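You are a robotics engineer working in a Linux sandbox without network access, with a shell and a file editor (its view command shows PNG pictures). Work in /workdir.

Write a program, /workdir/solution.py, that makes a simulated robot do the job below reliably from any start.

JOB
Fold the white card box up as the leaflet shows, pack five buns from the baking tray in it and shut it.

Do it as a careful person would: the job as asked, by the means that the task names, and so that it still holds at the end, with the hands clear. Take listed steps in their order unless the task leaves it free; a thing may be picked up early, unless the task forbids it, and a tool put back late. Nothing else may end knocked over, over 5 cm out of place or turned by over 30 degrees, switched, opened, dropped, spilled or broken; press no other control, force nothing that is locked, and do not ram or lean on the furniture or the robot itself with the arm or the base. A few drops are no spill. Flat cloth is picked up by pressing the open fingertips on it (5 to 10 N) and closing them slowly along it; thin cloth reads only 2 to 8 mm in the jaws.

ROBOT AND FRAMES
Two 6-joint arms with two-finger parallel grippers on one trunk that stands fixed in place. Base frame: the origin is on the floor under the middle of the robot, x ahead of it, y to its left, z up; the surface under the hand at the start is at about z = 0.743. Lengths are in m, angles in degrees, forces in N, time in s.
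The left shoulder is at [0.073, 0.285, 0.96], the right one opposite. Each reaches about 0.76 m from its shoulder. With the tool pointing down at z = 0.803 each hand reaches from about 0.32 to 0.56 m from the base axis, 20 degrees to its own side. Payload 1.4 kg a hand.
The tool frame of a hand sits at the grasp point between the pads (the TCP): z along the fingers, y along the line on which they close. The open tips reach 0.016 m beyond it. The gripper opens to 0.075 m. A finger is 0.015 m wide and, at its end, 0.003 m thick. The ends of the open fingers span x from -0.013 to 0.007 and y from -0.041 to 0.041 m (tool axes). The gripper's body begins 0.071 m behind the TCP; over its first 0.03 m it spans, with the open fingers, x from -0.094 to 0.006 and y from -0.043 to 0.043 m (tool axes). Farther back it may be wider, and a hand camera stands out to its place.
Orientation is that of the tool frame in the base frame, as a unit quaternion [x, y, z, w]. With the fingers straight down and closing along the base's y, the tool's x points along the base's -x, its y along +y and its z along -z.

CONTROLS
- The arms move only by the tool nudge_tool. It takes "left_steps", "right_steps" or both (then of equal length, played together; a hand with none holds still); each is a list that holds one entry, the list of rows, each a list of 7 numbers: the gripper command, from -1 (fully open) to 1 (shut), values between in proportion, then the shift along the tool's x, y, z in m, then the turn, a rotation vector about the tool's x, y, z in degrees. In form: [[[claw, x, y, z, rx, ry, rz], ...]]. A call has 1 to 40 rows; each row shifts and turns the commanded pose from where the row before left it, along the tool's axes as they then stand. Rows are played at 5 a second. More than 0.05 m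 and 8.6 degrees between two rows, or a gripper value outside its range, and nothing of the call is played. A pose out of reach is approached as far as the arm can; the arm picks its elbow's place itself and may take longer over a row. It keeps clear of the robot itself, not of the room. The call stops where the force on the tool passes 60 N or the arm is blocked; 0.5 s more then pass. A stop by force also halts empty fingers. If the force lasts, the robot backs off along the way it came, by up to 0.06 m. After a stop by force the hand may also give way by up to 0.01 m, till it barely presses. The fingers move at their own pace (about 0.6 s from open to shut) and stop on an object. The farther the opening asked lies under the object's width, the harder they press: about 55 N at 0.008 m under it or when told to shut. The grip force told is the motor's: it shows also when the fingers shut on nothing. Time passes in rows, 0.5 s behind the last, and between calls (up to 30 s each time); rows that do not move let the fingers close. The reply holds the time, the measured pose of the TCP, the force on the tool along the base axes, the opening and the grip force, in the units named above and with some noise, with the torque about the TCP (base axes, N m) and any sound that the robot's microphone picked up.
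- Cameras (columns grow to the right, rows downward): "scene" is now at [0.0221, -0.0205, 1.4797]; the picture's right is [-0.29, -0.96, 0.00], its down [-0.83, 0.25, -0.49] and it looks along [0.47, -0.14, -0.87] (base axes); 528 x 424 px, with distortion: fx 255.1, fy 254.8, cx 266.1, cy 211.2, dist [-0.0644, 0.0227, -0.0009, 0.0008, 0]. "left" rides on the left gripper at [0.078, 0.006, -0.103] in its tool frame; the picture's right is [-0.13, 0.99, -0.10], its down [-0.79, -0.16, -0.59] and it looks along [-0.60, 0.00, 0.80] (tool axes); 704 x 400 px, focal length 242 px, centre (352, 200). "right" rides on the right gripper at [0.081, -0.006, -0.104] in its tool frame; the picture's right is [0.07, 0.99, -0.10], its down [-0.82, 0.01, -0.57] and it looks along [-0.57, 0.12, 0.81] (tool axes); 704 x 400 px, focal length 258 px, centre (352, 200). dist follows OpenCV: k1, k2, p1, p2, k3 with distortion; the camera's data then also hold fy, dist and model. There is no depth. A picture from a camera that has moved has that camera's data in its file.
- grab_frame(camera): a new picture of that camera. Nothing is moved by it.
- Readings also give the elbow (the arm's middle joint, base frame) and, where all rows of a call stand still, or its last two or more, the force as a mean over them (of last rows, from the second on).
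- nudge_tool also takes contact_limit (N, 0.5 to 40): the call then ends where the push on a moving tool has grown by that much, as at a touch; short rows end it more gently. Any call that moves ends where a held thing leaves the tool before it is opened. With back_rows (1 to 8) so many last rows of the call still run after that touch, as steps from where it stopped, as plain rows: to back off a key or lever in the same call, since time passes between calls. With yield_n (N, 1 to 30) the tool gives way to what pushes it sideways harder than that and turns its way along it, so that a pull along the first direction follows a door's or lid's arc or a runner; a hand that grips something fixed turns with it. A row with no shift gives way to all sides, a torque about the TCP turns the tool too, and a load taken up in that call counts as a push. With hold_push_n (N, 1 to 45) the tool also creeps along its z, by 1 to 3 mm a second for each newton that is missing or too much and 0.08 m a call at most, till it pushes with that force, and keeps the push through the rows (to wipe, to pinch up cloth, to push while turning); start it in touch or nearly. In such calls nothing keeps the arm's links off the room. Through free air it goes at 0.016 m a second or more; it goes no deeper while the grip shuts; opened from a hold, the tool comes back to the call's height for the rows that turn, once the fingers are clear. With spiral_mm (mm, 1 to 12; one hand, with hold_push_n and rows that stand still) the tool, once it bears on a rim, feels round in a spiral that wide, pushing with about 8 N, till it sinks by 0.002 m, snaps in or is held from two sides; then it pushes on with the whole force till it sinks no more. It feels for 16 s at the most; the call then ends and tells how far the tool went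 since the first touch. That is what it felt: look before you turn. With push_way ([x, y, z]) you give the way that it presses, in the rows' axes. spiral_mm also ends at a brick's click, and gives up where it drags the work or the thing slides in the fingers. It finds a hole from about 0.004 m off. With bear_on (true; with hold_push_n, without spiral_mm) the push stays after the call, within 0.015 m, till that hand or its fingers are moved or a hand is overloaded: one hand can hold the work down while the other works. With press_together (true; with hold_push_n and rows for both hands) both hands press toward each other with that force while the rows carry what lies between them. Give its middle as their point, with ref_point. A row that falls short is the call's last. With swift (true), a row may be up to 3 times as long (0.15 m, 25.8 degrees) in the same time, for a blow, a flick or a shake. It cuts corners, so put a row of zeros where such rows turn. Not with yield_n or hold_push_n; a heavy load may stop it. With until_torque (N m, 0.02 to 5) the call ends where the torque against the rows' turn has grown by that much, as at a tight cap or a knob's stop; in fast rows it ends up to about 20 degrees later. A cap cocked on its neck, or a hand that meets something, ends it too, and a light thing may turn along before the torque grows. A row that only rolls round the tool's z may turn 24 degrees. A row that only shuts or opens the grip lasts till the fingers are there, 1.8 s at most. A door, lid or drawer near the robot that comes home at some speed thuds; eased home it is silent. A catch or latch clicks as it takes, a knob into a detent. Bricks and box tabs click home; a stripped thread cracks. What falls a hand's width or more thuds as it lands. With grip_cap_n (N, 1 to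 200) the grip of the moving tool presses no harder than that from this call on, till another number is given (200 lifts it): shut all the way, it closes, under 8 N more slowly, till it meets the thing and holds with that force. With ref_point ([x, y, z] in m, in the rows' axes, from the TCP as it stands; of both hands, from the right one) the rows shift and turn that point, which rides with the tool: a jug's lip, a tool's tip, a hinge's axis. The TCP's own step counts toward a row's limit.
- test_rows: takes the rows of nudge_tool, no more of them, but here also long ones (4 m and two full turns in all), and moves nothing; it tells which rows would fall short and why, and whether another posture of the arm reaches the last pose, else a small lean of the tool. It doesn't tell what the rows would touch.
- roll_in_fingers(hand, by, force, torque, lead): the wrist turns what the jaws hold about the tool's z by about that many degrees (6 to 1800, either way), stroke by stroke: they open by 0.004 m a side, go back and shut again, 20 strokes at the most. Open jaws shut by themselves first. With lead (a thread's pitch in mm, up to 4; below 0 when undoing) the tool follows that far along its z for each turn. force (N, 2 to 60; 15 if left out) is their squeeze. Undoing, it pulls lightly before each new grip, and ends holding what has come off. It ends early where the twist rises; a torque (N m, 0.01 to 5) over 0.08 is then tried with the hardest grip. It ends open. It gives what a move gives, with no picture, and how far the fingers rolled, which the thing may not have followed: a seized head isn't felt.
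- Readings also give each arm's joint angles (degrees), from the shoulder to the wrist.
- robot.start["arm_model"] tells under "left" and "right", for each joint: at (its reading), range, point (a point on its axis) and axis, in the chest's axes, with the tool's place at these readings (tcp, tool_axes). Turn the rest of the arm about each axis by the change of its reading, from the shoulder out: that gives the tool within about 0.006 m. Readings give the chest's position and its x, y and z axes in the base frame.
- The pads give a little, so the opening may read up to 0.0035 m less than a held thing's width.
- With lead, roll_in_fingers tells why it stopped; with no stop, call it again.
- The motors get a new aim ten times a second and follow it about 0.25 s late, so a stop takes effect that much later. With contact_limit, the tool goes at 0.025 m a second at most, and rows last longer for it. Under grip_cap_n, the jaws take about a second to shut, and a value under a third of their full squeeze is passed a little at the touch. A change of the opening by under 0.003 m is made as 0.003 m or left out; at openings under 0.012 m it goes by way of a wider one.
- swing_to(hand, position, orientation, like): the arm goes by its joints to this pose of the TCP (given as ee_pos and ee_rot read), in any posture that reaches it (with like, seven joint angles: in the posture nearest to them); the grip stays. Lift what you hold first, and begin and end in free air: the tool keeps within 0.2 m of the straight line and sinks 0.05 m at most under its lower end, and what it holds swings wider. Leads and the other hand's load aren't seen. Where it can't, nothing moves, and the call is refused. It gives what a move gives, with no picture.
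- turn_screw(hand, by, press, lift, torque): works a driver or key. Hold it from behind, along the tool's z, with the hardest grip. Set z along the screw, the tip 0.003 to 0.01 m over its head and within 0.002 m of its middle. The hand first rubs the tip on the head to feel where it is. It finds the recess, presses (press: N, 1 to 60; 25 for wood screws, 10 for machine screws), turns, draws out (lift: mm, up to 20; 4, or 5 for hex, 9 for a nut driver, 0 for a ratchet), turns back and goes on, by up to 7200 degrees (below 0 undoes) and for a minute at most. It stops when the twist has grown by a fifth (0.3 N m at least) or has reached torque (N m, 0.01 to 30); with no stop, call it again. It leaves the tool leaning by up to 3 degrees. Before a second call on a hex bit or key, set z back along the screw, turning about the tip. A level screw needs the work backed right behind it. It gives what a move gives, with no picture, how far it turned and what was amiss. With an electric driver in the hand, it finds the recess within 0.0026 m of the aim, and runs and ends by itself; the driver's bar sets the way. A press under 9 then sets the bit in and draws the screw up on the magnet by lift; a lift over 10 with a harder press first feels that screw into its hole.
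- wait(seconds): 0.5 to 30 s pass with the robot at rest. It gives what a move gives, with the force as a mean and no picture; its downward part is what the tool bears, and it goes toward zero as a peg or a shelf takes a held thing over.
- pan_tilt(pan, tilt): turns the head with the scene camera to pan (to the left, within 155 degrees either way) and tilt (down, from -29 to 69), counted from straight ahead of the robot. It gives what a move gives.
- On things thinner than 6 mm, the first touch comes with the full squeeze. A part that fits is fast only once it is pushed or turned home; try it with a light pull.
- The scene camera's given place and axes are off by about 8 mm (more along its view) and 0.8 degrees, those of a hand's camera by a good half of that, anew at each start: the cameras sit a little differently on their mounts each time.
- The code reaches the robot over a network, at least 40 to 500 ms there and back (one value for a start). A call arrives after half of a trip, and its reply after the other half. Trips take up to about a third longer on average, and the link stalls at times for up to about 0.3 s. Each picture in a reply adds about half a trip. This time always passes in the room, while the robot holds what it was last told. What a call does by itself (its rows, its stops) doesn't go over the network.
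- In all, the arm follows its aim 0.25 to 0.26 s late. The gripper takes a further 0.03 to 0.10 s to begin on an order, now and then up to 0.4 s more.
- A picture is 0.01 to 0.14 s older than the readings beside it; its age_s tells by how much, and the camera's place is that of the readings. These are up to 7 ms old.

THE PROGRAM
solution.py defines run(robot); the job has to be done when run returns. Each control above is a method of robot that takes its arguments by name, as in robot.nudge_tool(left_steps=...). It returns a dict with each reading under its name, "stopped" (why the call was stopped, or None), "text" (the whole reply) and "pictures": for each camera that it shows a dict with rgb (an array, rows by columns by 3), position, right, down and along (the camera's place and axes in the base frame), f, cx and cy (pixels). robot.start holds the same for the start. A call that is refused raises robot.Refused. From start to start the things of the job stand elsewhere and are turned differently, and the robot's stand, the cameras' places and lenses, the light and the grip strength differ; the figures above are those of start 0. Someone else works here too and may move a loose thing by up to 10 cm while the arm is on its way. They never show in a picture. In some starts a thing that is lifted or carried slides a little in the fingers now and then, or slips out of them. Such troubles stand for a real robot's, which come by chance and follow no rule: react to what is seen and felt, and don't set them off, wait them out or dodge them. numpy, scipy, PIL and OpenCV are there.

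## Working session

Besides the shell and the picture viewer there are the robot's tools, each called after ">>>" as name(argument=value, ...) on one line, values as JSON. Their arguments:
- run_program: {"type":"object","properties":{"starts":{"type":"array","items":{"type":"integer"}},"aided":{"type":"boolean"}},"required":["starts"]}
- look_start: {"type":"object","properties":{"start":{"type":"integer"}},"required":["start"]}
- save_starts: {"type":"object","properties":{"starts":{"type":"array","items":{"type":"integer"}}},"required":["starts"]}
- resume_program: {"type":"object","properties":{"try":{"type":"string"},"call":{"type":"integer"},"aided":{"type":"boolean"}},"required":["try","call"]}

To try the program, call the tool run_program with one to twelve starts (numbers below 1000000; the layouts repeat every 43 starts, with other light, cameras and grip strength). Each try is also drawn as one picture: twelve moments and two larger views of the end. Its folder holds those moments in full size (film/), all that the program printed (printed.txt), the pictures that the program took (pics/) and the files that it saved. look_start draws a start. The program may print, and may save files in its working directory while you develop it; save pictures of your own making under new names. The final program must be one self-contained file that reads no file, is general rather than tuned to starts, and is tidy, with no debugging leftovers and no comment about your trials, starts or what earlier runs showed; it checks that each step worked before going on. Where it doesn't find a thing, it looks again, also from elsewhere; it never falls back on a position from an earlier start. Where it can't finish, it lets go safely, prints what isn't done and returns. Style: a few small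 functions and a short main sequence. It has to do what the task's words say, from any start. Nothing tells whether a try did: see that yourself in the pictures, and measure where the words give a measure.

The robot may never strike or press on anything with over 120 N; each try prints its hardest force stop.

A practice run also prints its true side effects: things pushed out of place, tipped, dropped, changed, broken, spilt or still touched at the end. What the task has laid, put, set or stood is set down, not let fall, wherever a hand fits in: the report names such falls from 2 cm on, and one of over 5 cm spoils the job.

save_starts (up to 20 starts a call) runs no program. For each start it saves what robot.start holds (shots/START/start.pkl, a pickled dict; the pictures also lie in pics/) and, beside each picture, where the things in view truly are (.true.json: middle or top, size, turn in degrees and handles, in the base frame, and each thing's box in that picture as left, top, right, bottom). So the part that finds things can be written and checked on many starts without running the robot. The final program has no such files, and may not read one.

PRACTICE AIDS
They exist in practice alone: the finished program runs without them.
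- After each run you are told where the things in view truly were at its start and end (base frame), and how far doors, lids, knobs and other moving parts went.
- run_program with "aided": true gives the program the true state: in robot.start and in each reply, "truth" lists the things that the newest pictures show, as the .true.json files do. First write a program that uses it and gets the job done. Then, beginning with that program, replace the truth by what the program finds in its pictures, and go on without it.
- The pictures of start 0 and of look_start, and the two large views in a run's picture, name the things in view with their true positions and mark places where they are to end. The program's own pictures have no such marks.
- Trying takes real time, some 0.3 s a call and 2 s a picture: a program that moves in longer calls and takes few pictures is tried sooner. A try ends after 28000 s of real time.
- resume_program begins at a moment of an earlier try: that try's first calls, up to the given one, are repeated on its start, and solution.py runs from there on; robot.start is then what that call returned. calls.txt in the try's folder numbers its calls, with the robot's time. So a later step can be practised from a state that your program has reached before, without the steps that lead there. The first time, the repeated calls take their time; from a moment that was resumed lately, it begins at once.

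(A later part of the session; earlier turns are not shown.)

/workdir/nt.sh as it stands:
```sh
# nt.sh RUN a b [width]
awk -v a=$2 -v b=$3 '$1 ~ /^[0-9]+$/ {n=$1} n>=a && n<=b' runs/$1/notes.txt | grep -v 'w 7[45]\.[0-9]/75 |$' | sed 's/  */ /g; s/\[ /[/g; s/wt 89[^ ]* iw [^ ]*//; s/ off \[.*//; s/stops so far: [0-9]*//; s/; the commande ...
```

View /workdir/v/a.png

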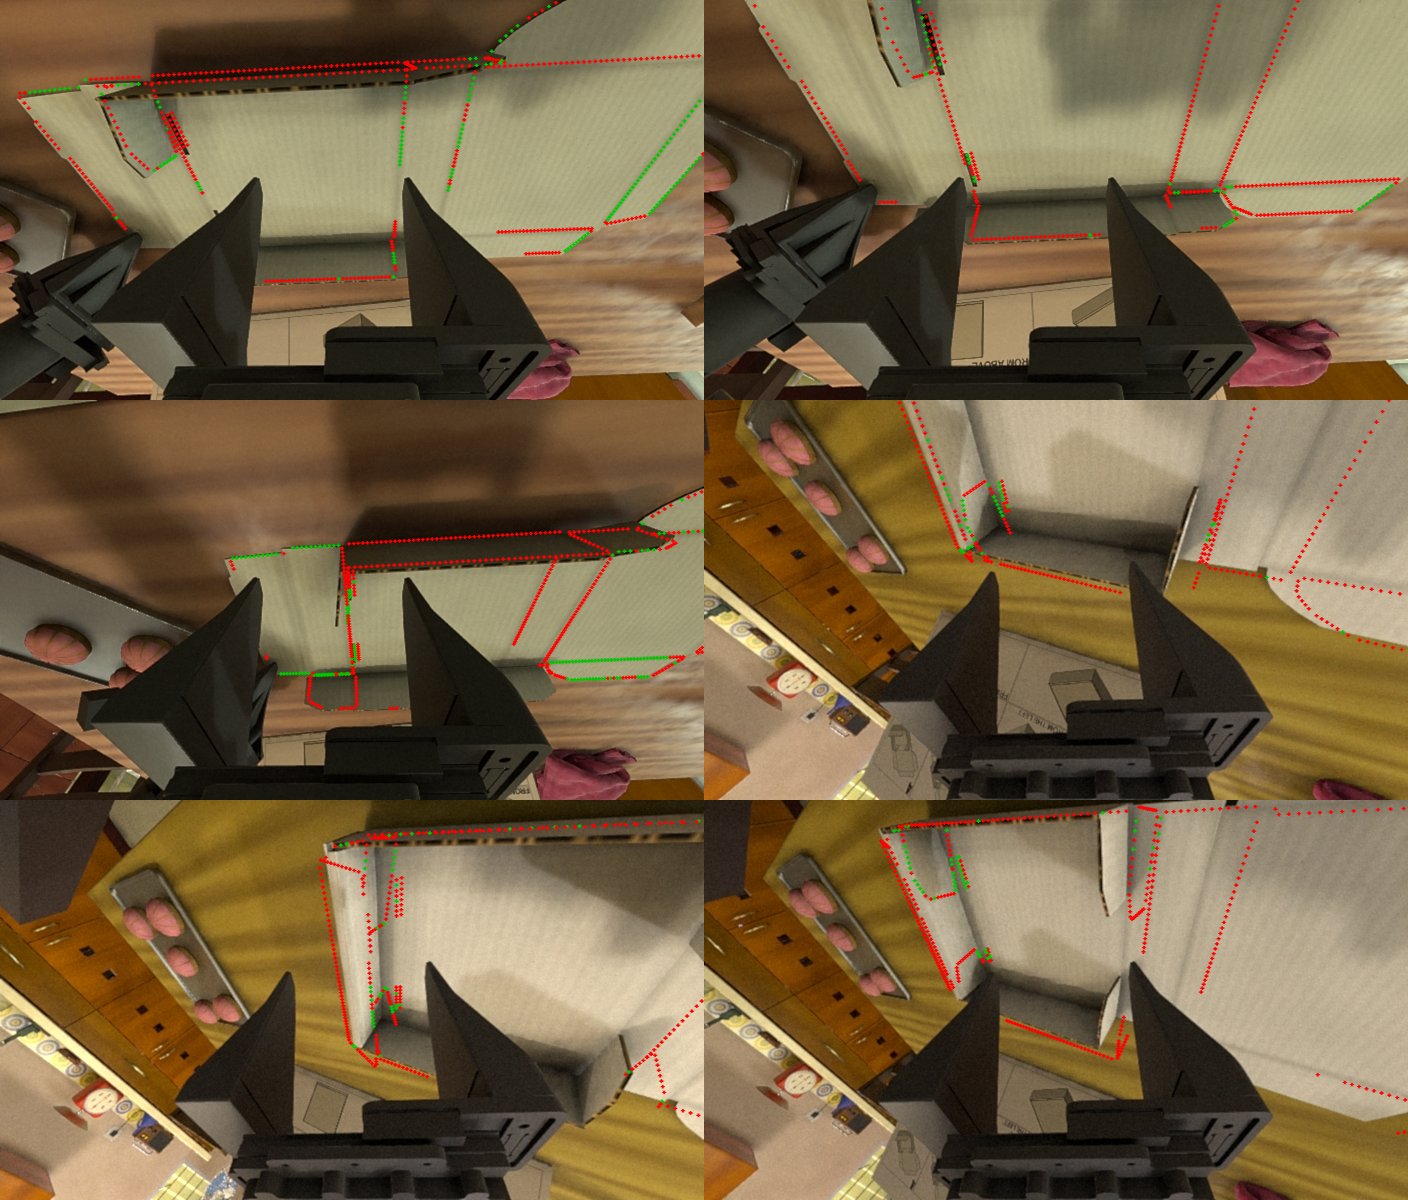

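```bash
cd /workdir && python3 - <<'E'
import pickle,glob
for d in sorted(glob.glob('/workdir/runs/104*')):
    log=pickle.load(open(d+'/log.pkl','rb'))
    print(d[-2:],[(i+1,l['call'][:4]) for i,l in enumerate(log) if 'click' in l['text'] and l['call']!='test_rows'],end='; ')
E
echo; ./nt.sh 104_start52 925 1010 150
```

```text
45 [(964, 'nudg')]; 46 [(1179, 'nudg')]; 48 [(848, 'nudg')]; 49 [(670, 'nudg')]; 52 []; 53 [(665, 'nudg')]; 55 [(729, 'nudg')]; 61 [(919, 'nudg')]; 63 [(831, 'nudg')]; 70 [(684, 'nudg')]; 71 [(729, 'nudg')]; 78 [(814, 'nudg')]; 
 look 0.90 pose err [-2.4 5.5 0.1 0.4]
928 1309s l [-1 12 -2] err [-1 2 -3 1 0 -1] w 0.0/0 F[2 0 29] g28 |
 approach 0.72 pose err [2.4 10. 0.1 0.3]
935 1323s r [55 -114 21] err [0 2 1 0 0 0] w 75.0/75 | fw20 wt2 iw82
937 1325s r [54 -112 22] err [-1 -2 -2 -1 0 0] w 75.0/75 | fw21
939 1326s r [56 -106 32] err [1 -2 -4 -1 0 0] w 75.0/75 | fw26
941 1328s r [55 -102 38] err [0 -7 -8 -2 0 0] w 75.0/75 | fw33 iw78
943 1330s r [56 -97 46] err [1 -10 -7 -2 0 -1] w 75.0/75 | fw43
945 1331s r [56 -86 54] err [1 -7 -3 -2 0 -1] w 75.0/75 | Rs82 RF83 fw56
947 1333s r [56 -85 53] err [1 -10 -11 -3 0 0] w 75.0/75 | Ls82 fw57
949 1335s r [56 -70 61] err [1 -3 -3 -1 0 0] w 75.0/75 | Ls81 Rs81 RF89 fw86
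951 1336s r [56 -68 64] err [1 0 0 0 0 0] w 75.0/75 | RF91 fw91
953 1339s r [56 -72 70] err [1 8 12 2 -1 0] w 57.3/58 | 393 199 748 -20 RF97
955 1340s r [56 -74 65] err [1 10 12 2 -1 0] w 45.5/45 | RF98
957 1342s r [56 -75 59] err [1 9 12 2 -1 0] w 38.6/39 F[-4 -5 1] g1 | RF91
959 1344s r [56 -76 53] err [1 8 9 2 -1 1] w 33.8/34 F[-3 -6 3] g1 | wt2 iw91
961 1345s r [56 -78 51] err [1 8 9 1 -1 0] w 31.1/32 | RF92 wt4 iw100
963 1347s r [58 -79 50] err [3 6 11 1 -1 0] w 31.1/32 F[-4 -8 6] g1 | RF90 fw90
965 1349s r [57 -79 45] err [2 6 9 2 -1 0] w 31.1/32 F[2 3 7] g1 | wt6 iw107
967 1351s r [58 -79 42] err [3 6 10 2 -1 0] w 31.1/32 F[1 2 8] g1 | Ls82 Rs82 wt7 iw109
969 1352s r [57 -80 38] err [2 6 10 2 -1 0] w 31.3/32 F[0 2 8] g2 | RF91 wt9 iw112
971 1354s r [58 -80 34] err [3 5 9 2 -1 0] w 31.5/32 F[-1 2 11] g4 | Ls83 Rs83 wt12 iw115
973 1356s r [53 -79 17] err [-2 8 -3 2 1 0] w 28.3/28 | 394 200 748 -19 Ls87 Rs87 RF90 wt23 iw127 stopped in row 3 (right hand): the held thing left t
 ?? fail right lost its hold ['attempt', 'lock_the_front', 'roll_front', 'go']
975 1359s r [54 -86 23] err [-1 3 11 1 0 0] w 20.5/22 F[0 -1 25] g2 | 395 200 748 -20 wt30 iw125
977 1361s r [56 -83 30] err [1 10 18 3 -1 0] w 13.3/15 | 396 203 748 -19 Ls88 Rs88 wt47 iw121 stopped in row 4 (right hand): the held thing left the t
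 ?? fail right lost its hold ['attempt', 'lock_the_front', 'roll_front', 'go']
979 1363s r [58 -88 25] err [3 5 13 1 -1 0] w 8.5/0 F[1 4 20] g30 | 397 202 749 -21 tilt 1 LB87 fw91 wt57 iw122
981 1365s r [57 -94 14] err [2 0 2 0 -1 0] w 8.5/0 F[4 7 46] g30 | 397 202 749 -20 fw90 wt60 iw119
983 1367s r [58 -88 25] err [3 5 13 1 -1 0] w 8.5/0 F[-1 0 18] g30 | wt61
985 1369s r [56 -94 14] err [1 -1 2 0 -1 0] w 8.5/0 F[4 7 46] g30 | wt62 iw118
987 1371s r [57 -92 16] err [2 2 4 1 -1 0] w 12.4/13 F[-1 -2 30] g0 | 397 203 748 -20 fw89 wt72 iw102
989 1373s r [58 -87 25] err [3 7 13 2 -1 0] w 9.0/0 F[0 3 13] g27 | 397 203 749 -20 tilt 1 fw90 wt70 iw110
991 1376s r [57 -93 13] err [2 0 1 0 -1 0] w 9.0/0 F[2 8 45] g27 | Ls89 Rs89 wt77 iw104
993 1378s r [57 -90 15] err [2 3 3 1 -1 0] w 12.9/13 F[0 2 29] g0 | 396 203 748 -20 wt86 iw94
995 1380s r [57 -88 23] err [2 6 11 2 -1 0] w 9.0/0 F[1 3 18] g50 | 396 203 750 -20 tilt 1 wt89 iw92 bw-2
997 1382s r [56 -94 12] err [1 0 0 0 -1 0] w 8.7/0 F[3 6 43] g50 |
999 1384s r [57 -87 23] err [2 6 11 2 -2 0] w 9.7/0 F[2 2 18] g7 | 396 203 749 -20
1001 1386s r [57 -94 12] err [2 0 0 0 -1 0] w 9.7/0 F[3 6 44] g6 |
1003 1388s r [56 -91 15] err [1 3 3 1 -1 0] w 12.4/13 F[2 2 28] g0 | fw89 wt88
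1005 1390s r [57 -87 24] err [2 7 12 2 -1 0] w 9.9/0 F[-1 -2 12] g5 | fw90
1007 1393s r [57 -94 11] err [2 -1 -1 0 -1 0] w 9.9/0 F[-3 -4 45] g5 | wt89
1009 1395s r [56 -91 14] err [1 3 2 1 -1 0] w 12.6/13 F[0 0 29] g0 | 396 203 748 -20 fw89 wt88
```

```bash
cd /workdir && wc -l core.py see.py fold.py buns.py job.py dev.py mk.py && cat core.py
```

```text
  293 core.py
  407 see.py
  238 fold.py
  113 buns.py
  178 job.py
  193 dev.py
   14 mk.py
 1436 total
import itertools
import math
import re
from contextlib import suppress

import cv2
import numpy as np
from numpy.linalg import inv, norm
from scipy.ndimage import binary_opening, distance_transform_edt, label
from scipy.optimize import least_squares
from scipy.spatial.transform import Rotation

# ---------------------------------------------------------------- frames (4 x 4, mm, degrees)

X, Y, Z = 0, 1, 2


def sin(angle):
    return math.sin(math.radians(angle))


def cos(angle):
    return math.cos(math.radians(angle))


def shift(x=0.0, y=0.0, z=0.0):
    frame = np.eye(4)
    frame[:3, 3] = x, y, z
    return frame


def turn(axis, angle):
    frame = np.eye(4)
    i, j = (axis + 1) % 3, (axis + 2) % 3
    c, s = cos(angle), sin(angle)
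    frame[i, i], frame[i, j], frame[j, i], frame[j, j] = c, -s, s, c
    return frame


def twist(frame):
    """A frame as six numbers: its shift and its rotation vector."""
    return np.r_[frame[:3, 3], Rotation.from_matrix(frame[:3, :3]).as_rotvec(degrees=True)]


def untwist(six):
    frame = shift(*six[:3])
    frame[:3, :3] = Rotation.from_rotvec(six[3:6], degrees=True).as_matrix()
    return frame


def raised_to(level, frame):
    return shift(z=max(0, level - frame[Z, 3])) @ frame


def carry(frame, points):
    return np.asarray(points, float) @ frame[:3, :3].T + frame[:3, 3]


# ---------------------------------------------------------------- the box

def mirrored(half):
    return half + [(-x, y) for x, y in half[::-1]]


def flipped(outline):
    return [(-x, y) for x, y in outline[::-1]]


FRONT_EAR = [(47.3, 0), (47.3, 38.5), (36.5, 59.2), (2.5, 59.2), (2.5, 0)]
BACK_EAR = [(47.3, 0), (47.3, 36.5), (36.5, 56.2), (2.5, 56.2), (2.5, 0)]
WING = [(175.3, 0), (159.3, 40.7), (51, 40.7), (23.3, 26.5), (9, 13), (5.4, 0)]
SIDE = mirrored([(93.2, 0), (93.2, 49.5)])

# Panel: parent, place of its crease on the parent (x, y, heading), outline.
# A panel's x runs along its crease, its y away from the crease, its z out of its inner face.
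PANELS = {
    "base": (None, (0, 0, 0), mirrored([(91.5, -96.5), (91.5, 96.5)])),
    "left side": ("base", (-91.5, 0, 90), SIDE),
    "right side": ("base", (91.5, 0, -90), SIDE),
    "left front ear": ("left side", (-93.2, 0, 90), FRONT_EAR),
    "right front ear": ("right side", (93.2, 0, -90), flipped(FRONT_EAR)),
    "left back ear": ("left side", (93.2, 0, -90), flipped(BACK_EAR)),
    "right back ear": ("right side", (-93.2, 0, 90), BACK_EAR),
    "front wall": ("base", (0, -96.5, 180), mirrored([(93, 0), (93, 49)])),
    "wall top": ("front wall", (0, 49, 0), mirrored([(88, 0), (88, 6.7)])),
    "inner wall": ("wall top", (0, 6.7, 0), mirrored([(88, 0), (86, 45.7), (69, 45.7), (67, 48.7), (35, 48.7), (33, 45.7)])),
    "back wall": ("base", (0, 96.5, 0), mirrored([(91, 0), (91, 49.8)])),
    "lid": ("back wall", (0, 49.8, 0), mirrored([(87, 0), (87, 182.3)])),
    "left lid wing": ("lid", (-87, 0, 90), WING),
    "right lid wing": ("lid", (87, 0, -90), flipped(WING)),
    "lid flap": ("lid", (0, 182.3, 0), mirrored([(81, 0), (70, 40.4)])),
}


class Box:
    """Where the box is (the middle of its base) and how far each crease is folded."""

    def __init__(self, pose):
        self.pose = pose
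        self.angles = dict.fromkeys(PANELS, 0.0)
        self.loose = {}  # the creases worked since they were last seen, with the angles that they had then

    def expect(self, name, angle):
        self.angles[name] = max(angle, self.loose.setdefault(name, self.angles[name]))

    def crease(self, name):
        parent, (x, y, heading), _ = PANELS[name]
        return (self.panel(parent) if parent else self.pose) @ shift(x, y) @ turn(Z, heading)

    def panel(self, name):
        return self.crease(name) @ turn(X, self.angles[name])

    def corners(self, name):
        return carry(self.panel(name), np.pad(PANELS[name][2], ((0, 0), (0, 1))))

    def level(self, height):
        return self.pose[Z, 3] + height

    def is_at(self, pose, within):
        off = twist(inv(self.pose) @ pose)
        return norm(off[:2]) < within and abs(off[5]) < within / 3


def carried_by(name):
    return [name] + [other for child in PANELS if PANELS[child][0] == name for other in carried_by(child)]


def depth(name):
    return max(y for _, y in PANELS[name][2])


# ---------------------------------------------------------------- the arms

OPEN = 75
TOOL = shift(z=16) @ turn(Y, 180)  # the TCP in a hand's frame, which lies between the tips, z up the fingers
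STIFFNESS = np.radians([80e3, 80e3, 80e3, 10e3, 10e3, 10e3]) * np.pi / 180
FRICTION = np.array([0.13, 0.25, 0.25, 0.2, 0.2, 0.2])  # degrees by which each joint trails its aim
UPPER_ARM, FOREARM, ELBOW_CRANK = 264.0, 252.3, 13.8
HAND = [(0, 45, 0), (0, -45, 0), (0, 60, 95), (0, -60, 95), (92, 58, 95), (92, -58, 95), (-100, 0, 120)]


class Failed(Exception):
    pass


class Arm:
    def __init__(self, robot, side):
        model = robot.start["arm_model"][side]
        self.robot, self.side, self.reply = robot, side, robot.start
        self.foot = shift(*1000 * np.add(model["point"][0], robot.start["chest position"])[:2], 1000 * robot.start["chest position"][2])
        self.limits = np.delete(model["range"], 2, axis=0)
        self.offsets = self.usual = self.lag = np.zeros(6)
        self.bracket = self.drift = np.eye(4)
        self.body = 170  # how far ahead the robot's body is taken to reach
        self.sent, self.width, self.clicked = self.reading(), self.opening(), False
        self.forget()

    def forget(self):
        self.queue, self.aim, self.load = [], self.pose(), np.zeros((3, 4))

    def fail(self, why):
        self.forget()
        raise Failed(f"the {self.side} arm {why}")

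    def opening(self):
        return 1000 * self.reply[self.side + "_gripper_width"]

    def grip(self):
        return self.reply[self.side + "_grasp_force"]

    def reading(self):
        tcp = shift(*np.multiply(1000, self.reply[self.side + "_ee_pos"]))
        tcp[:3, :3] = Rotation.from_quat(self.reply[self.side + "_ee_rot"]).as_matrix()
        return self.drift @ tcp @ inv(TOOL)

    def pose(self):
        return self.forward(self.joints(self.reading()) + self.offsets)

    def correct(self, play):
        self.offsets = self.usual + play
        self.aim, self.sent = self.pose(), self.forward(self.joints(self.reading()) + self.lag)

    def rebase(self, move):
        self.foot, self.drift, self.sent, self.aim = move @ self.foot, move @ self.drift, move @ self.sent, move @ self.aim

    def forward(self, q):
        elbow = self.foot @ turn(Z, -q[0]) @ shift(20) @ turn(Y, q[1]) @ shift(z=UPPER_ARM)
        wrist = elbow @ turn(Y, q[2] - ELBOW_CRANK) @ shift(z=FOREARM) @ turn(Y, q[3] + ELBOW_CRANK - 180)
        return wrist @ shift(z=-74) @ turn(X, q[4] - 90) @ turn(Z, q[5]) @ shift(-44, 0, -182.7)

    def joints(self, pose):
        wrist = inv(self.foot) @ pose @ shift(44, 0, 182.7)
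        swing = -math.degrees(math.atan2(wrist[Y, 3], wrist[X, 3]))
        wrist = turn(Z, swing) @ wrist
        pitch = math.atan2(wrist[X, Z], wrist[Z, Z])
        out, up = wrist[X, 3] + 74 * math.sin(pitch) - 20, wrist[Z, 3] + 74 * math.cos(pitch)
        bend = math.acos(np.clip((out ** 2 + up ** 2 - UPPER_ARM ** 2 - FOREARM ** 2) / (2 * UPPER_ARM * FOREARM), -1, 1))
        rise = math.atan2(out, up) - math.atan2(FOREARM * math.sin(bend), UPPER_ARM + FOREARM * math.cos(bend))
        q = np.degrees([rise, bend, pitch - rise - bend, -math.asin(wrist[Y, Z]), math.atan2(wrist[Y, X], wrist[Y, Y])])
        return np.r_[swing, q + [0, ELBOW_CRANK, 180 - ELBOW_CRANK, 90, 0]]

    def levers(self, q):
        """How a degree of each joint changes the hand's frame."""
        return np.array([self.forward(q + nudge) - self.forward(q - nudge) for nudge in np.eye(6) / 2])[:, :3]

    def needed_push(self, most):
        """The force that would bring the hand to its aim against what now holds it back."""
        levers = self.levers(self.joints(self.aim))[..., 3]
        push = self.load[:, 3] + np.linalg.solve(levers.T / STIFFNESS @ levers + np.eye(3), (self.aim - self.pose())[:3, 3])
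        return push / max(1, norm(push) / most)

    def ease(self, poses):
        """Degrees by which the joints stay clear of their ends, and of a stretched elbow, over these poses."""
        q = np.array([self.joints(pose) - self.offsets for pose in poses])
        return min((q - self.limits[:, 0]).min(), (self.limits[:, 1] - q).min(), (q[:, 2].min() - 35) / 2)

    def handiest(self, poses, ways, plenty=8):
        """The first of these turns of the hand in which it takes all the poses with ease."""
        return max(ways, key=lambda way: min(plenty, self.ease([pose @ way for pose in poses]), *(4 + self.room(pose @ way) / 4 for pose in poses)))

    def room(self, pose):
        """How far the hand keeps from the robot's body, in mm."""
        parts = carry(inv(self.drift) @ pose, HAND)
        return np.maximum(parts[:, X] - self.body, parts[:, Z] - 890).min()

    def command(self, q, load):
        """Where to aim the soft joints so that they overcome their friction and exert a load.
        Where that aim would lie in the robot's body, the push is slanted a little outward, and then lessened."""
        levers = self.levers(q)
        for give in np.linspace(0, 2, 21):
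            beyond = min(1, 2 - give) * np.tensordot(levers, load - np.outer([min(1, give) / 5, 0, 0], load[Z])) / STIFFNESS
            pose = self.forward(q - self.offsets + self.lag + beyond / max(1, abs(beyond).max() / 24, norm(beyond @ levers[..., 3]) / 222))
            if self.room(pose) > 0:
                break
        return pose

    def to(self, pose=None, width=None, push=(0, 0, 0), at=(0, 0, 0), step=30, rows=1):
        """Queue a straight move, at whose end the hand exerts the force `push` at its point `at`."""
        start, before = self.aim, self.load
        self.aim, self.load = start if pose is None else pose, np.outer(push, [*at, 1])
        self.width = self.width if width is None else width
        way = twist(inv(start) @ self.aim)
        rows = math.ceil(max(rows, norm(way[:3]) / step, norm(way[3:]) / 8, norm(push - before[:, 3]) / 7))
        q = self.joints(start)
        for part in np.arange(1, rows + 1) / rows:
            goal = start @ untwist(way * part)
            if self.ease([goal]) < -3:
                self.fail("can't reach its work")
            self.lag, q = np.clip(self.lag + self.joints(goal) - q, -FRICTION, FRICTION), self.joints(goal)
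            self.queue.append((self.command(q, before + part * (self.load - before)), self.width))
        return self

    def over(self, pose, level):
        """A pose raised to the height `level`, and leaned about the tips as far as the arm needs it."""
        heading, raised = turn(Z, -self.joints(pose)[0]), raised_to(level, pose)
        axis = pose[:3, :3].T @ heading[:3, Y]
        return raised @ self.handiest([raised], [untwist([0, 0, 0, *-lean * axis]) for lean in range(0, 45, 4)], 3)

    def travel(self, pose, level, width=OPEN):
        """Queue a move to a pose by way of the height `level`."""
        if self.aim[Z, 3] < level:
            self.to(self.over(self.aim, level))
        here, there = self.joints(self.aim), self.joints(self.over(pose, level))
        for q in np.linspace(here, there, 2 + int(max(norm(there - here) / 8, norm((pose - self.aim)[:2, 3]) / 45)))[1:]:
            self.to(raised_to(level, self.forward(q)), width, step=48)
        return self.to(pose)

    def go(self, grip=200):
        """Play what is queued, squeezing with at most `grip` N."""
        while self.queue:
            rows, sent = [], self.sent
            while len(rows) < min(40, len(self.queue)):
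                pose, width = self.queue[len(rows)]
                way = twist(inv(sent @ TOOL) @ pose @ TOOL)
                parts = math.ceil(max(1, norm(way[:3]) / 49, norm(way[3:]) / 8.5))
                sent = sent @ TOOL @ untwist(way / parts) @ inv(TOOL)
                if parts > 1:
                    self.queue.insert(len(rows), (sent, width))
                rows.append(np.r_[np.clip(1 - 2 * width / OPEN, -1, 1), way[:3] / parts / 1000, way[3:] / parts].tolist())
            verdict = self.robot.test_rows(**{self.side + "_steps": [rows]})["text"]
            if self.side + " hand would fall short" in verdict:
                self.body += 12 * ("robot's body" in verdict and self.body < 200)
                self.fail("has no room for its work")
            self.reply = self.robot.nudge_tool(**{self.side + "_steps": [rows]}, grip_cap_n=grip)
            cut_short = re.search(r"as far as the arm can: row (\d+)", self.reply["text"])
            played = int(cut_short[1]) if cut_short else len(rows)
            self.sent = self.queue[played - 1][0]
            self.clicked |= "click" in verdict + self.reply["text"]
            if self.reply["stopped"]:
                self.other.reply = self.reply
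                self.sent, self.other.sent = self.reading(), self.other.reading()
                self.fail("lost its hold" if "left the tool" in self.reply["stopped"] else "was stopped on its way")
            del self.queue[:played]
```

```bash
cd /workdir && cat see.py
```

```text
# ---------------------------------------------------------------- seeing

FINGER = [(x, y, z) for z, xs, ys in ((-3, (-9, 8), (35, 43)), (35, (-9, 36), (35, 56)), (90, (-14, 80), (35, 76))) for x in xs for y in ys]
GRIPPER = [FINGER, np.multiply(FINGER, [1, -1, 1]), [(x, y, z) for x in (-14, 95) for y in (-76, 76) for z in (80, 125)]]
HELD = [(x, y, z) for x in (-22, 22) for y in (-38, 38) for z in (-3, 35)]
TABLE = 742
PLAY = (0.15, 0.2, 0.25, 0.4, 0.5, 0.3)  # degrees by which the joints' offsets change from pose to pose
SLACK = np.array([0.5, 0.4, 0.6, 3, 3, 3])  # and how large they may be
SLOTS = [[(x, -92.4), (x + 35.5, -92.4), (x + 35.5, -88.3), (x, -88.3)] for x in (-68.5, 33)]


def unit(vectors):
    return vectors / (norm(vectors, axis=-1, keepdims=True) + 1e-9)


def pick(image, pixels):
    return cv2.remap(image, np.float32(pixels), None, cv2.INTER_LINEAR)


def marks_on(name):
    """Points on a panel's edges as rows of x, y, the edge's direction, and whether it is a crease."""
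    hinges = [(x, y, -sin(heading), cos(heading)) for parent, (x, y, heading), _ in PANELS.values() if parent == name]
    rows = []
    for loop in [PANELS[name][2]] + ([slot[::-1] for slot in SLOTS] if name == "base" else []):
        for a, b in zip(np.array(loop, float), np.roll(loop, -1, axis=0)):
            way = (b - a) / norm(b - a)
            for point in a + np.arange(3, norm(b - a) - 2, 4)[:, None] * way:
                if all(abs((point[0] - x) * dx + (point[1] - y) * dy) > 0.01 for x, y, dx, dy in hinges):
                    rows.append([*point, *way, name != "base" and point[1] == 0])
    return np.array(rows)


MARKS = {name: marks_on(name) for name in PANELS}


def edges_of(box, eye, names=PANELS):
    """The marks on the faces that look at the eye: places, directions (card on the left), and crease flags."""
    parts = []
    for name in names:
        frame, marks = box.panel(name), MARKS[name]
        face = np.sign(frame[:3, Z] @ (eye - frame[:3, 3]))
        parts.append(np.c_[frame[:3, 3] + marks[:, :2] @ frame[:3, :2].T + 1.5 * face * frame[:3, Z],
                           face * marks[:, 2:4] @ frame[:3, :2].T, marks[:, 4] * (1 if abs(box.angles[name]) < 12 and name not in ("wall top", "inner wall") else 2)])
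    parts = np.concatenate(parts)
    return parts[:, :3], parts[:, 3:6], parts[:, 6]


def first_hit(box, eye, points):
    """How far behind (+) or before (-) each point its line of sight first meets the box, in mm."""
    nearest = np.full(len(points), np.inf)
    for name, (_, _, outline) in PANELS.items():
        to_panel = inv(box.panel(name))
        start, rays = carry(to_panel, eye), (points - eye) @ to_panel[:3, :3].T
        part = (1.5 * np.sign(start[Z]) - start[Z]) / (rays[:, Z] + 1e-9)
        hull = cv2.convexHull(np.float32(outline))[:, 0]
        normals = (np.roll(hull, -1, axis=0) - hull) @ [[0, -1], [1, 0]]
        within = ((start + part[:, None] * rays)[:, :2] @ normals.T < (hull * normals).sum(1)).all(1) & (part > 0)
        nearest[within] = np.minimum(nearest, part)[within]
    return (nearest - 1) * norm(points - eye, axis=1)


class View:
    def __init__(self, picture, arm=None):
        self.arm, self.rgb, self.play = arm, np.asarray(picture["rgb"]), np.zeros(6)
        self.soft = cv2.GaussianBlur(np.float32(self.rgb), (0, 0), 0.9) + 15
        self.hazy = cv2.GaussianBlur(self.soft.mean(2), (0, 0), 1.4)
        self.lens = np.array([[picture["f"], 0, picture["cx"] - 0.5], [0, picture.get("fy", picture["f"]), picture["cy"] - 0.5], [0, 0, 1]])
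        self.dist = np.array(picture.get("dist", [0] * 5), float)
        self.mount = shift(*np.multiply(1000, picture["position"]))
        self.mount[:3, :3] = Rotation.from_matrix(np.transpose([picture[axis] for axis in ("right", "down", "along")])).as_matrix()
        self.clear = np.ones(self.rgb.shape[:2], np.float32)
        if arm:
            self.mount, self.q = arm.bracket @ inv(arm.reading()) @ arm.drift @ self.mount, arm.joints(arm.reading())
            for part in GRIPPER + [HELD] * (arm.width == 0):
                self.hide(self.pixels(part, self.mount))
            other = carry(arm.other.pose(), np.concatenate([[(0, 0, 0), (45, -40, 220), (45, 40, 220)], GRIPPER[2]]))
            if carry(inv(self.camera()), other)[:, Z].min() > -40:
                self.hide(self.pixels(other))

    def hide(self, pixels):
        cv2.fillConvexPoly(self.clear, cv2.convexHull(np.int32(pixels)), 0)

    def camera(self):
        return self.arm.forward(self.q + self.arm.usual + self.play) @ self.mount if self.arm else self.mount

    def pixels(self, points, camera=None):
        seen = carry(inv(self.camera() if camera is None else camera), points)
        x, y = np.clip(seen[:, :2] / np.maximum(seen[:, 2:], 1), -4, 4).T
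        (k1, k2, p1, p2, k3), r2 = self.dist, x * x + y * y
        gain = 1 + r2 * (k1 + r2 * (k2 + r2 * k3)) + 2 * p1 * y + 2 * p2 * x
        return np.c_[x * gain + p2 * r2, y * gain + p1 * r2, np.ones(len(x))] @ self.lens[:2].T

    def on_level(self, pixels, z):
        camera = self.camera()
        flat = cv2.undistortPoints(np.float64(pixels).reshape(-1, 1, 2), self.lens, self.dist)[:, 0]
        rays = np.c_[flat, np.ones(len(flat))] @ camera[:3, :3].T
        return camera[:3, 3] + rays * (z - camera[Z, 3]) / rays[:, 2:]

    def marks(self, box, names=PANELS, camera=None):
        """Each mark's pixel, outward direction, kind (0 edge on card, 1 crease, 2 none, 3 outline), and whether it is in sight."""
        camera = self.camera() if camera is None else camera
        eye = camera[:3, 3]
        points, ways, kinds = edges_of(box, eye, names)
        pixels = self.pixels(points, camera)
        across = unit((self.pixels(points + ways, camera) - pixels) @ [[0, 1], [-1, 0]])
        kinds[(kinds != 1) & np.isinf(first_hit(box, eye, points + 6 * unit(np.cross(ways, eye - points))))] = 3
        return pixels, across, np.int32(kinds), (first_hit(box, eye, points) > -4) & (kinds != 2) & (pick(self.clear, pixels[None])[0] > 0.99)

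    def cardness(self, box):
        """How near each pixel comes to the colour that the box has in this picture."""
        spots = np.concatenate([carry(box.panel(name), np.pad(0.6 * marks[:, :2] + 0.4 * marks[:, :2].mean(0), ((0, 0), (0, 1)))) for name, marks in MARKS.items()])
        spots = self.pixels(spots)[None]
        colours = np.r_[pick(self.soft, spots)[pick(self.clear, spots) > 0.99], [[200, 200, 200]]]
        shade = np.log(self.soft / np.float32(np.median(colours[colours.min(1) >= np.median(colours.min(1))], axis=0)))
        dimming = shade.mean(2)
        return np.exp(-16 * ((shade - dimming[..., None]) ** 2).sum(2)) * np.clip(5 * (dimming + 1.1), 0, 1)

    def profiles(self, box, steps, names=PANELS):
        """Across each mark in sight, how much the picture looks like that edge at each step (pixels)."""
        pixels, across, kinds, in_sight = self.marks(box, names)
        sample = lambda image, off: pick(image, pixels[:, None] + across[:, None] * (steps + off)[:, None])
        grooved, outermost = kinds[:, None] == 1, kinds[:, None] == 3
        strength = np.where(grooved, sample(self.hazy, 5) + sample(self.hazy, -5) - 2 * sample(self.hazy, 0), norm(sample(self.soft, 1) - sample(self.soft, -1), axis=-1))
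        peaks = (strength > np.roll(strength, 1, axis=1)) & (strength >= np.roll(strength, -1, axis=1)) & (abs(steps) < steps[-1])
        peaks &= in_sight[:, None] & (sample(self.clear, -4) * sample(self.clear, 4) > 0.99)
        likely = np.where(grooved, sample(self.card, 0), sample(self.card, -3) * (1 - 0.7 * outermost * sample(self.card, 3)))
        return pixels, across, in_sight, peaks * likely * strength / (sample(self.hazy, 0) + 1)


def slopes_of(view, box, place, state, names):
    """How each mark's pixel moves with each number of the state."""
    eye, moves = view.camera()[:3, 3], []
    for nudge in np.eye(len(state) + 1)[:, :-1]:
        place(state + 0.01 * nudge)
        moves.append(view.pixels(edges_of(box, eye, names)[0]))
    return 100 * (np.array(moves[:-1]) - moves[-1])


def fit_roughly(view, box, place, state, names):
    """Search widely for the state that has card inside the box's outline and none outside."""
    dice, spread = np.random.default_rng(0), 2.0
    for blur in (14, 10, 7, 5, 4, 3):
        place(state)
        pixels, across, kinds, in_sight = view.marks(box, names)
        used = np.flatnonzero(in_sight & (kinds == 3))[::2]
        if len(used) < 10:
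            break
        tries = spread * dice.normal(size=(3000, len(state))) * dice.random((3000, 1)) ** 0.5
        spots = pixels[used] + np.tensordot(tries, slopes_of(view, box, place, state, names)[:, used], 1)
        card, reach = cv2.GaussianBlur(view.card, (0, 0), blur / 1.5), blur * across[used]
        scores = ((pick(card, spots - reach) - pick(card, spots + reach)) * pick(view.clear, spots + reach)).sum(1) - 0.3 * ((state + tries) ** 2).sum(1)
        state, spread = state + tries[scores.argmax()], 0.65 * spread
    return state


def fit(views, box, place, state, names):
    """Refine the state till the box's edges lie on those in the views. Returns the share of them that were found."""
    for slack in (0.5, 0.3, 0.15, 0.05, 0, 0):
        rows, errors, count, steps = [], [], 0, np.linspace(-1, 1, 61) * (4 + 30 * slack)
        for view in views:
            place(state)
            _, across, in_sight, likeness = view.profiles(box, steps, names)
            slopes = (slopes_of(view, box, place, state, names) * across).sum(2).T
            likeness = likeness * np.exp(-(steps / (2 * slack * norm(slopes, axis=1, keepdims=True) + 3)) ** 4)
            found = likeness.max(1) > 0.07 + 0.15 * slack
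            rows.append(slopes[found])
            errors.append(steps[likeness.argmax(1)][found])
            count += in_sight.sum()
        rows, errors, change = np.concatenate(rows), np.concatenate(errors), 0 * state
        for scale in np.geomspace(1 + 15 * slack, 0.7 + 3 * slack, 8):
            weights = 0.25 / (scale ** 2 + (errors - rows @ change) ** 2)
            change = np.linalg.solve(rows.T * weights @ rows + np.eye(len(state)), rows.T * weights @ errors - state)
        state = state + change
    place(state)
    return (abs(errors - rows @ change) < 1.5).sum() / max(count, 60)


def true_up_bracket(arm, views):
    """Shift the hand camera so that the open fingertips lie where it sees them, dark in all the views."""
    tips, view, seen = np.array([[-5.2, -39, 0], [-5.2, 39, 0]]), views[0], []
    brightest = np.max([view.rgb for view in views], axis=(0, 3))
    for tip, behind in zip(view.pixels(tips, view.mount), view.pixels(tips + [3, 0, 10], view.mount)):
        ahead = (tip - behind) / norm(tip - behind)
        patch = cv2.resize(cv2.getRectSubPix(brightest, (71, 71), tuple(tip)), None, fx=4, fy=4, interpolation=cv2.INTER_CUBIC)
        dark = np.uint8(patch < np.percentile(patch, [8, 55]).mean())
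        blobs = cv2.connectedComponents(cv2.morphologyEx(dark, cv2.MORPH_OPEN, cv2.getStructuringElement(cv2.MORPH_ELLIPSE, (15, 15))))[1]
        finger = (np.argwhere(blobs == 1 + np.bincount(blobs[-1], minlength=2)[1:].argmax())[:, ::-1] + 0.5) / 4 - 35.5 + tip
        reach = finger @ ahead
        end = finger[reach > reach.max() - 2].mean(0)
        seen.append(end + ahead * (reach.max() - end @ ahead))
    move = shift(*least_squares(lambda by: (view.pixels(tips, shift(*by) @ view.mount) - seen).ravel(), np.zeros(3)).x)
    arm.bracket = move @ arm.bracket
    for view in views:
        view.mount = move @ view.mount


def glance(arm):
    arm.view = View(arm.robot.grab_frame(camera=arm.side)["pictures"][arm.side], arm)
    return arm.view


def views_from(arm, spots):
    """A view from each of the spots for which the arm has room."""
    for spot in spots:
        with suppress(Failed):
            arm.travel(spot, spot[Z, 3]).to().go()
            arm.correct(0)
            yield glance(arm)


def match(views, box, moved, rise=0, slack=(0,) * 6, turned=3, loose=(), names=PANELS):
    """Fit the box's pose, the angles of the loose creases and the arm's joint offsets to the views.
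    `moved`, `rise`, `turned` and `slack` tell how far off the box's place, height and heading and the offsets may be."""
    arm, pose, angles = views[0].arm, box.pose, dict(box.angles)
    usual, plays = arm.usual if arm else 0, np.concatenate([view.play / PLAY for view in views])
    doubt = np.r_[moved, moved, rise, min(moved / 3, turned), slack, PLAY * len(views), [4] * len(loose)]

    def place(state):
        numbers = state * doubt
        box.pose = pose @ shift(*numbers[:3]) @ turn(Z, numbers[3])
        box.angles.update({name: angles[name] + more for name, more in zip(loose, numbers[10 + len(plays):])})
        if arm:
            arm.usual = usual + numbers[4:10]
            for view, play in zip(views, numbers[10:10 + len(plays)].reshape(-1, 6)):
                view.play = play

    state = np.r_[np.zeros(10), plays, np.zeros(len(loose))]
    for view in views:
        view.card = view.cardness(box)
    if moved > 3 and len(views) == 1:
        state = fit_roughly(views[0], box, place, state, names)
    return fit(views, box, place, state, names)


def support(views, box, name, angle, expected):
    """How well the views, and what is expected, bear out that a crease stands at this angle."""
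    box.angles[name], total = angle, -min(2, ((angle - expected) / 20) ** 2)
    cut = np.concatenate([MARKS[part][:, 4] for part in carried_by(name)]) == 0
    for view in views:
        _, _, in_sight, likeness = view.profiles(box, np.linspace(-2.5, 2.5, 11), carried_by(name))
        total += (np.minimum(likeness.max(1), 0.2) - 0.06)[in_sight & cut].sum()
    return total


def locate(view, box, loose=()):
    """Find the box in a view by its steady panels, near where it was or else farther off."""
    before, steady = box.pose, [name for name in PANELS if not any(name in carried_by(other) for other in loose)]
    for moved in (6, 20, 45):
        view.share = match([view], box, moved, names=steady)
        if view.share > 0.48 + moved / 300:
            return True
        box.pose, view.play = before, np.zeros(6)
    return False


def read_angles(views, box):
    loose, box.loose = box.loose, {}
    for name, before in loose.items():
        expected = box.angles[name]
        angles = [angle for angle in range(-2, 102, 2) if min(before - 2, expected - 18) <= angle <= expected + 18]
        box.angles[name] = max(angles, key=lambda angle: support(views, box, name, angle, expected))
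    return match(views, box, 2, loose=loose)


def viewpoints(arm, box):
    """Poses near the hand's own from which it sees the box, and how the loose creases stand; the best first, and well apart."""
    def worth(pose):
        camera = pose @ arm.view.mount
        pixels, across, kinds, in_sight = arm.view.marks(box, camera=camera)
        ways = edges_of(box, camera[:3, 3])[1][in_sight & (kinds == 3), :2]
        worth = math.log(1 + np.linalg.eigvalsh(ways.T @ ways)[0]) - norm((pose - arm.aim)[:3, 3]) / 250
        for name, more in itertools.product(box.loose, (-16, 16)):
            box.angles[name] += more
            moves = ((arm.view.pixels(edges_of(box, camera[:3, 3])[0], camera) - pixels) * across).sum(1)
            box.angles[name] -= more
            worth += 0.6 * math.log(4 + (np.minimum(moves ** 2, 144) * np.where(kinds == 3, 1, 0.3))[in_sight].sum())
        return worth

    raised = raised_to(box.level(95), arm.aim)
    poses = [shift(x, y) @ raised for x in (-120, -60, 0, 60) for y in (-140, -70, 0, 70, 140)]
    apart = lambda pose: norm((pose - arm.other.aim)[:2, 3])
    poses = [pose for pose in poses if apart(pose) >= min(220, apart(raised))]
    poses = sorted((pose for pose in poses if arm.ease([pose]) > 3 and 240 < pose[X, 3] < max(500, raised[X, 3] + 1)), key=worth)
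    while poses:
        yield poses[-1]
        poses = [pose for pose in poses if abs(pose - poses[-1])[:2, 3].min() > 1]


def look(arm, box):
    """Bring the box's pose up to date and, from two places, the angles of the loose creases."""
    views = []
    for view in views_from(arm, viewpoints(arm, box)):
        if locate(view, box, box.loose):
            views.append(view)
        if len(views) > bool(box.loose):
            share = read_angles(views, box)
            arm.correct(view.play / 2)
            return share
    raise Failed("the box is not to be seen")


def approach(arm, box, pose, level=80, width=OPEN, grip=200):
    """Go to a pose close to the box, follow if that has moved, and take out what is left of the errors."""
    spot = inv(box.pose) @ pose
    for _ in range(3):
        arm.travel(box.pose @ spot, box.level(level), width).to().go(grip)
        before = box.pose
        if locate(glance(arm), box):
            arm.correct(arm.view.play)
        if box.is_at(before, 12):
            return arm.view.share
    raise Failed("the box does not stay in its place")


def from_above(view, z, pitch=4):
    """The picture laid onto a level, and the place of each of its pixels."""
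    places = np.stack(np.meshgrid(np.arange(0, 900, pitch), np.arange(-640, 880, pitch), [z], indexing="ij"), -1)[:, :, 0]
    pixels = np.float32(view.pixels(places.reshape(-1, 3))).reshape(*places.shape[:2], 2)
    return cv2.remap(view.rgb, pixels, None, cv2.INTER_LINEAR), places


def find_blank(view, box):
    """Search the table for the flat box's outline, white on its inner side."""
    image, places = from_above(view, TABLE)
    white = np.minimum(np.float32(image.min(2)) / (image.max(2) + np.float32(40)), 0.62)
    slopes, guesses = np.gradient(cv2.GaussianBlur(white, (0, 0), 1.2)), []
    slopes /= norm(slopes, axis=0) + 0.01
    for heading in range(-60, 61, 3):
        blank, shape = Box(turn(Z, heading)), np.zeros((201, 201), np.float32)
        for name in PANELS:
            cv2.fillPoly(shape, [np.int32(blank.corners(name)[:, 1::-1] / 4 + 100.5)], 1)
        scores = sum(cv2.filter2D(slope, -1, outline) for slope, outline in zip(slopes, np.gradient(shape)))
        guesses.append((scores.max(), heading, *places[np.unravel_index(scores.argmax(), scores.shape)]))
    _, heading, *place = max(guesses)
    box.pose = shift(*place) @ turn(Z, heading)
    return match([view], box, 3, 3)


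def calibrate(arm, box, spots, turned):
    """Learn the arm's joint offsets, and the box's pose by that arm, from several views."""
    views, arm.usual = [], np.zeros(6)
    for spot in spots:
        arm.travel(arm.over(shift(*box.pose[:3, 3]) @ spot, 0), box.level(110)).to().go()
        views.append(glance(arm))
    true_up_bracket(arm, views)
    for count, view in enumerate(views, 1):
        match([view], box, 20 / count, 8 / count, SLACK / count, turned)
        share = match(views[:count], box, 15, 6, SLACK, turned)
    arm.correct(0)
    return share


class Table:
    """What the head camera tells of the table: how far it reaches and where it is bare."""

    def __init__(self, robot):
        robot.pan_tilt(pan=8, tilt=58)
        self.robot, self.drift = robot, np.eye(4)

    def view(self):
        view = View(self.robot.grab_frame(camera="scene")["pictures"]["scene"])
        view.mount = self.drift @ view.mount
        return view

    def angle(self, box, name):
        view = self.view()
        locate(view, box, [name])
        read_angles([view], box)
        return box.angles[name]

    def chart(self, view, box):
        """Note how deep each place lies in other things, and how far beyond the edge."""
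        image, places = from_above(view, box.level(0))
        self.origin, tint = places[0, 0], np.log(cv2.GaussianBlur(np.float32(image), (0, 0), 1) + 50)
        tint -= 0.85 * tint.mean(2, keepdims=True)
        under = np.zeros(image.shape[:2], np.uint8)
        for name in PANELS:
            cv2.fillPoly(under, [np.int32((box.corners(name) - self.origin)[:, 1::-1] / 4)], 1)
        away = distance_transform_edt(1 - under, 4)
        wood = np.median(tint[(away > 8) & (away < 50) & (places[..., X] > box.pose[X, 3] - 40)], axis=0)
        contrast = norm(np.median(tint[away == 0], axis=0) - wood)
        even = norm(np.concatenate(np.gradient(tint, axis=(0, 1)), 2), axis=2) < 0.12 * contrast
        unlike = norm(tint - wood, axis=2) / contrast
        parts, _ = label(binary_opening(even & (unlike < 0.56), iterations=2))
        bare = np.isin(parts, 1 + np.flatnonzero(np.bincount(parts[(away < 40) & (unlike < 0.3)])[1:] > 150))
        top = cv2.fillConvexPoly(0 * under, cv2.convexHull(np.argwhere(bare)[:, ::-1]), 1)
        things = binary_opening((top > 0) & ~bare & (away > 10), iterations=6)
        self.beyond = np.float32(distance_transform_edt(1 - top, 4))
        self.within = np.float32(np.maximum(0, 16 - distance_transform_edt(~things, 4)) + distance_transform_edt(things, 4))

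    def station(self, box, x, y, heading, swing, footing, reach=700):
        """The pose nearest to this one, turned by `swing` at most, in which the box is clear of other things,
        on the table for `footing` mm to each side, and within `reach` of the right shoulder."""
        whole = carry(inv(box.pose), edges_of(box, box.pose[:3, 3])[0])
        low, feet = whole[whole[:, Z] < 45], np.array([(x, y, 0) for x in (-footing, footing) for y in (-100, 200)])

        def pose(off):
            return shift(x + off[0], y + off[1], box.level(0)) @ turn(Z, heading + off[2])

        def cost(off):
            on = lambda chart, points: pick(chart, (carry(inv(self.drift) @ pose(off), points) - self.origin)[None, :, 1::-1] / 4).max()
            overhang = 0.4 * on(self.beyond, feet) + 0.6 * on(self.beyond, feet.clip(-97, (97, 200, 0)))
            return norm(np.divide(off, (30, 40, 6))) ** 2 + on(self.within, low) + overhang + max(0, norm(pose(off)[:2, 3] - (60, -300)) - reach)

        return pose(min(itertools.product(range(-60, 91, 6), range(-80, 81, 8), range(-swing, swing + 1, 3)), key=cost))
```

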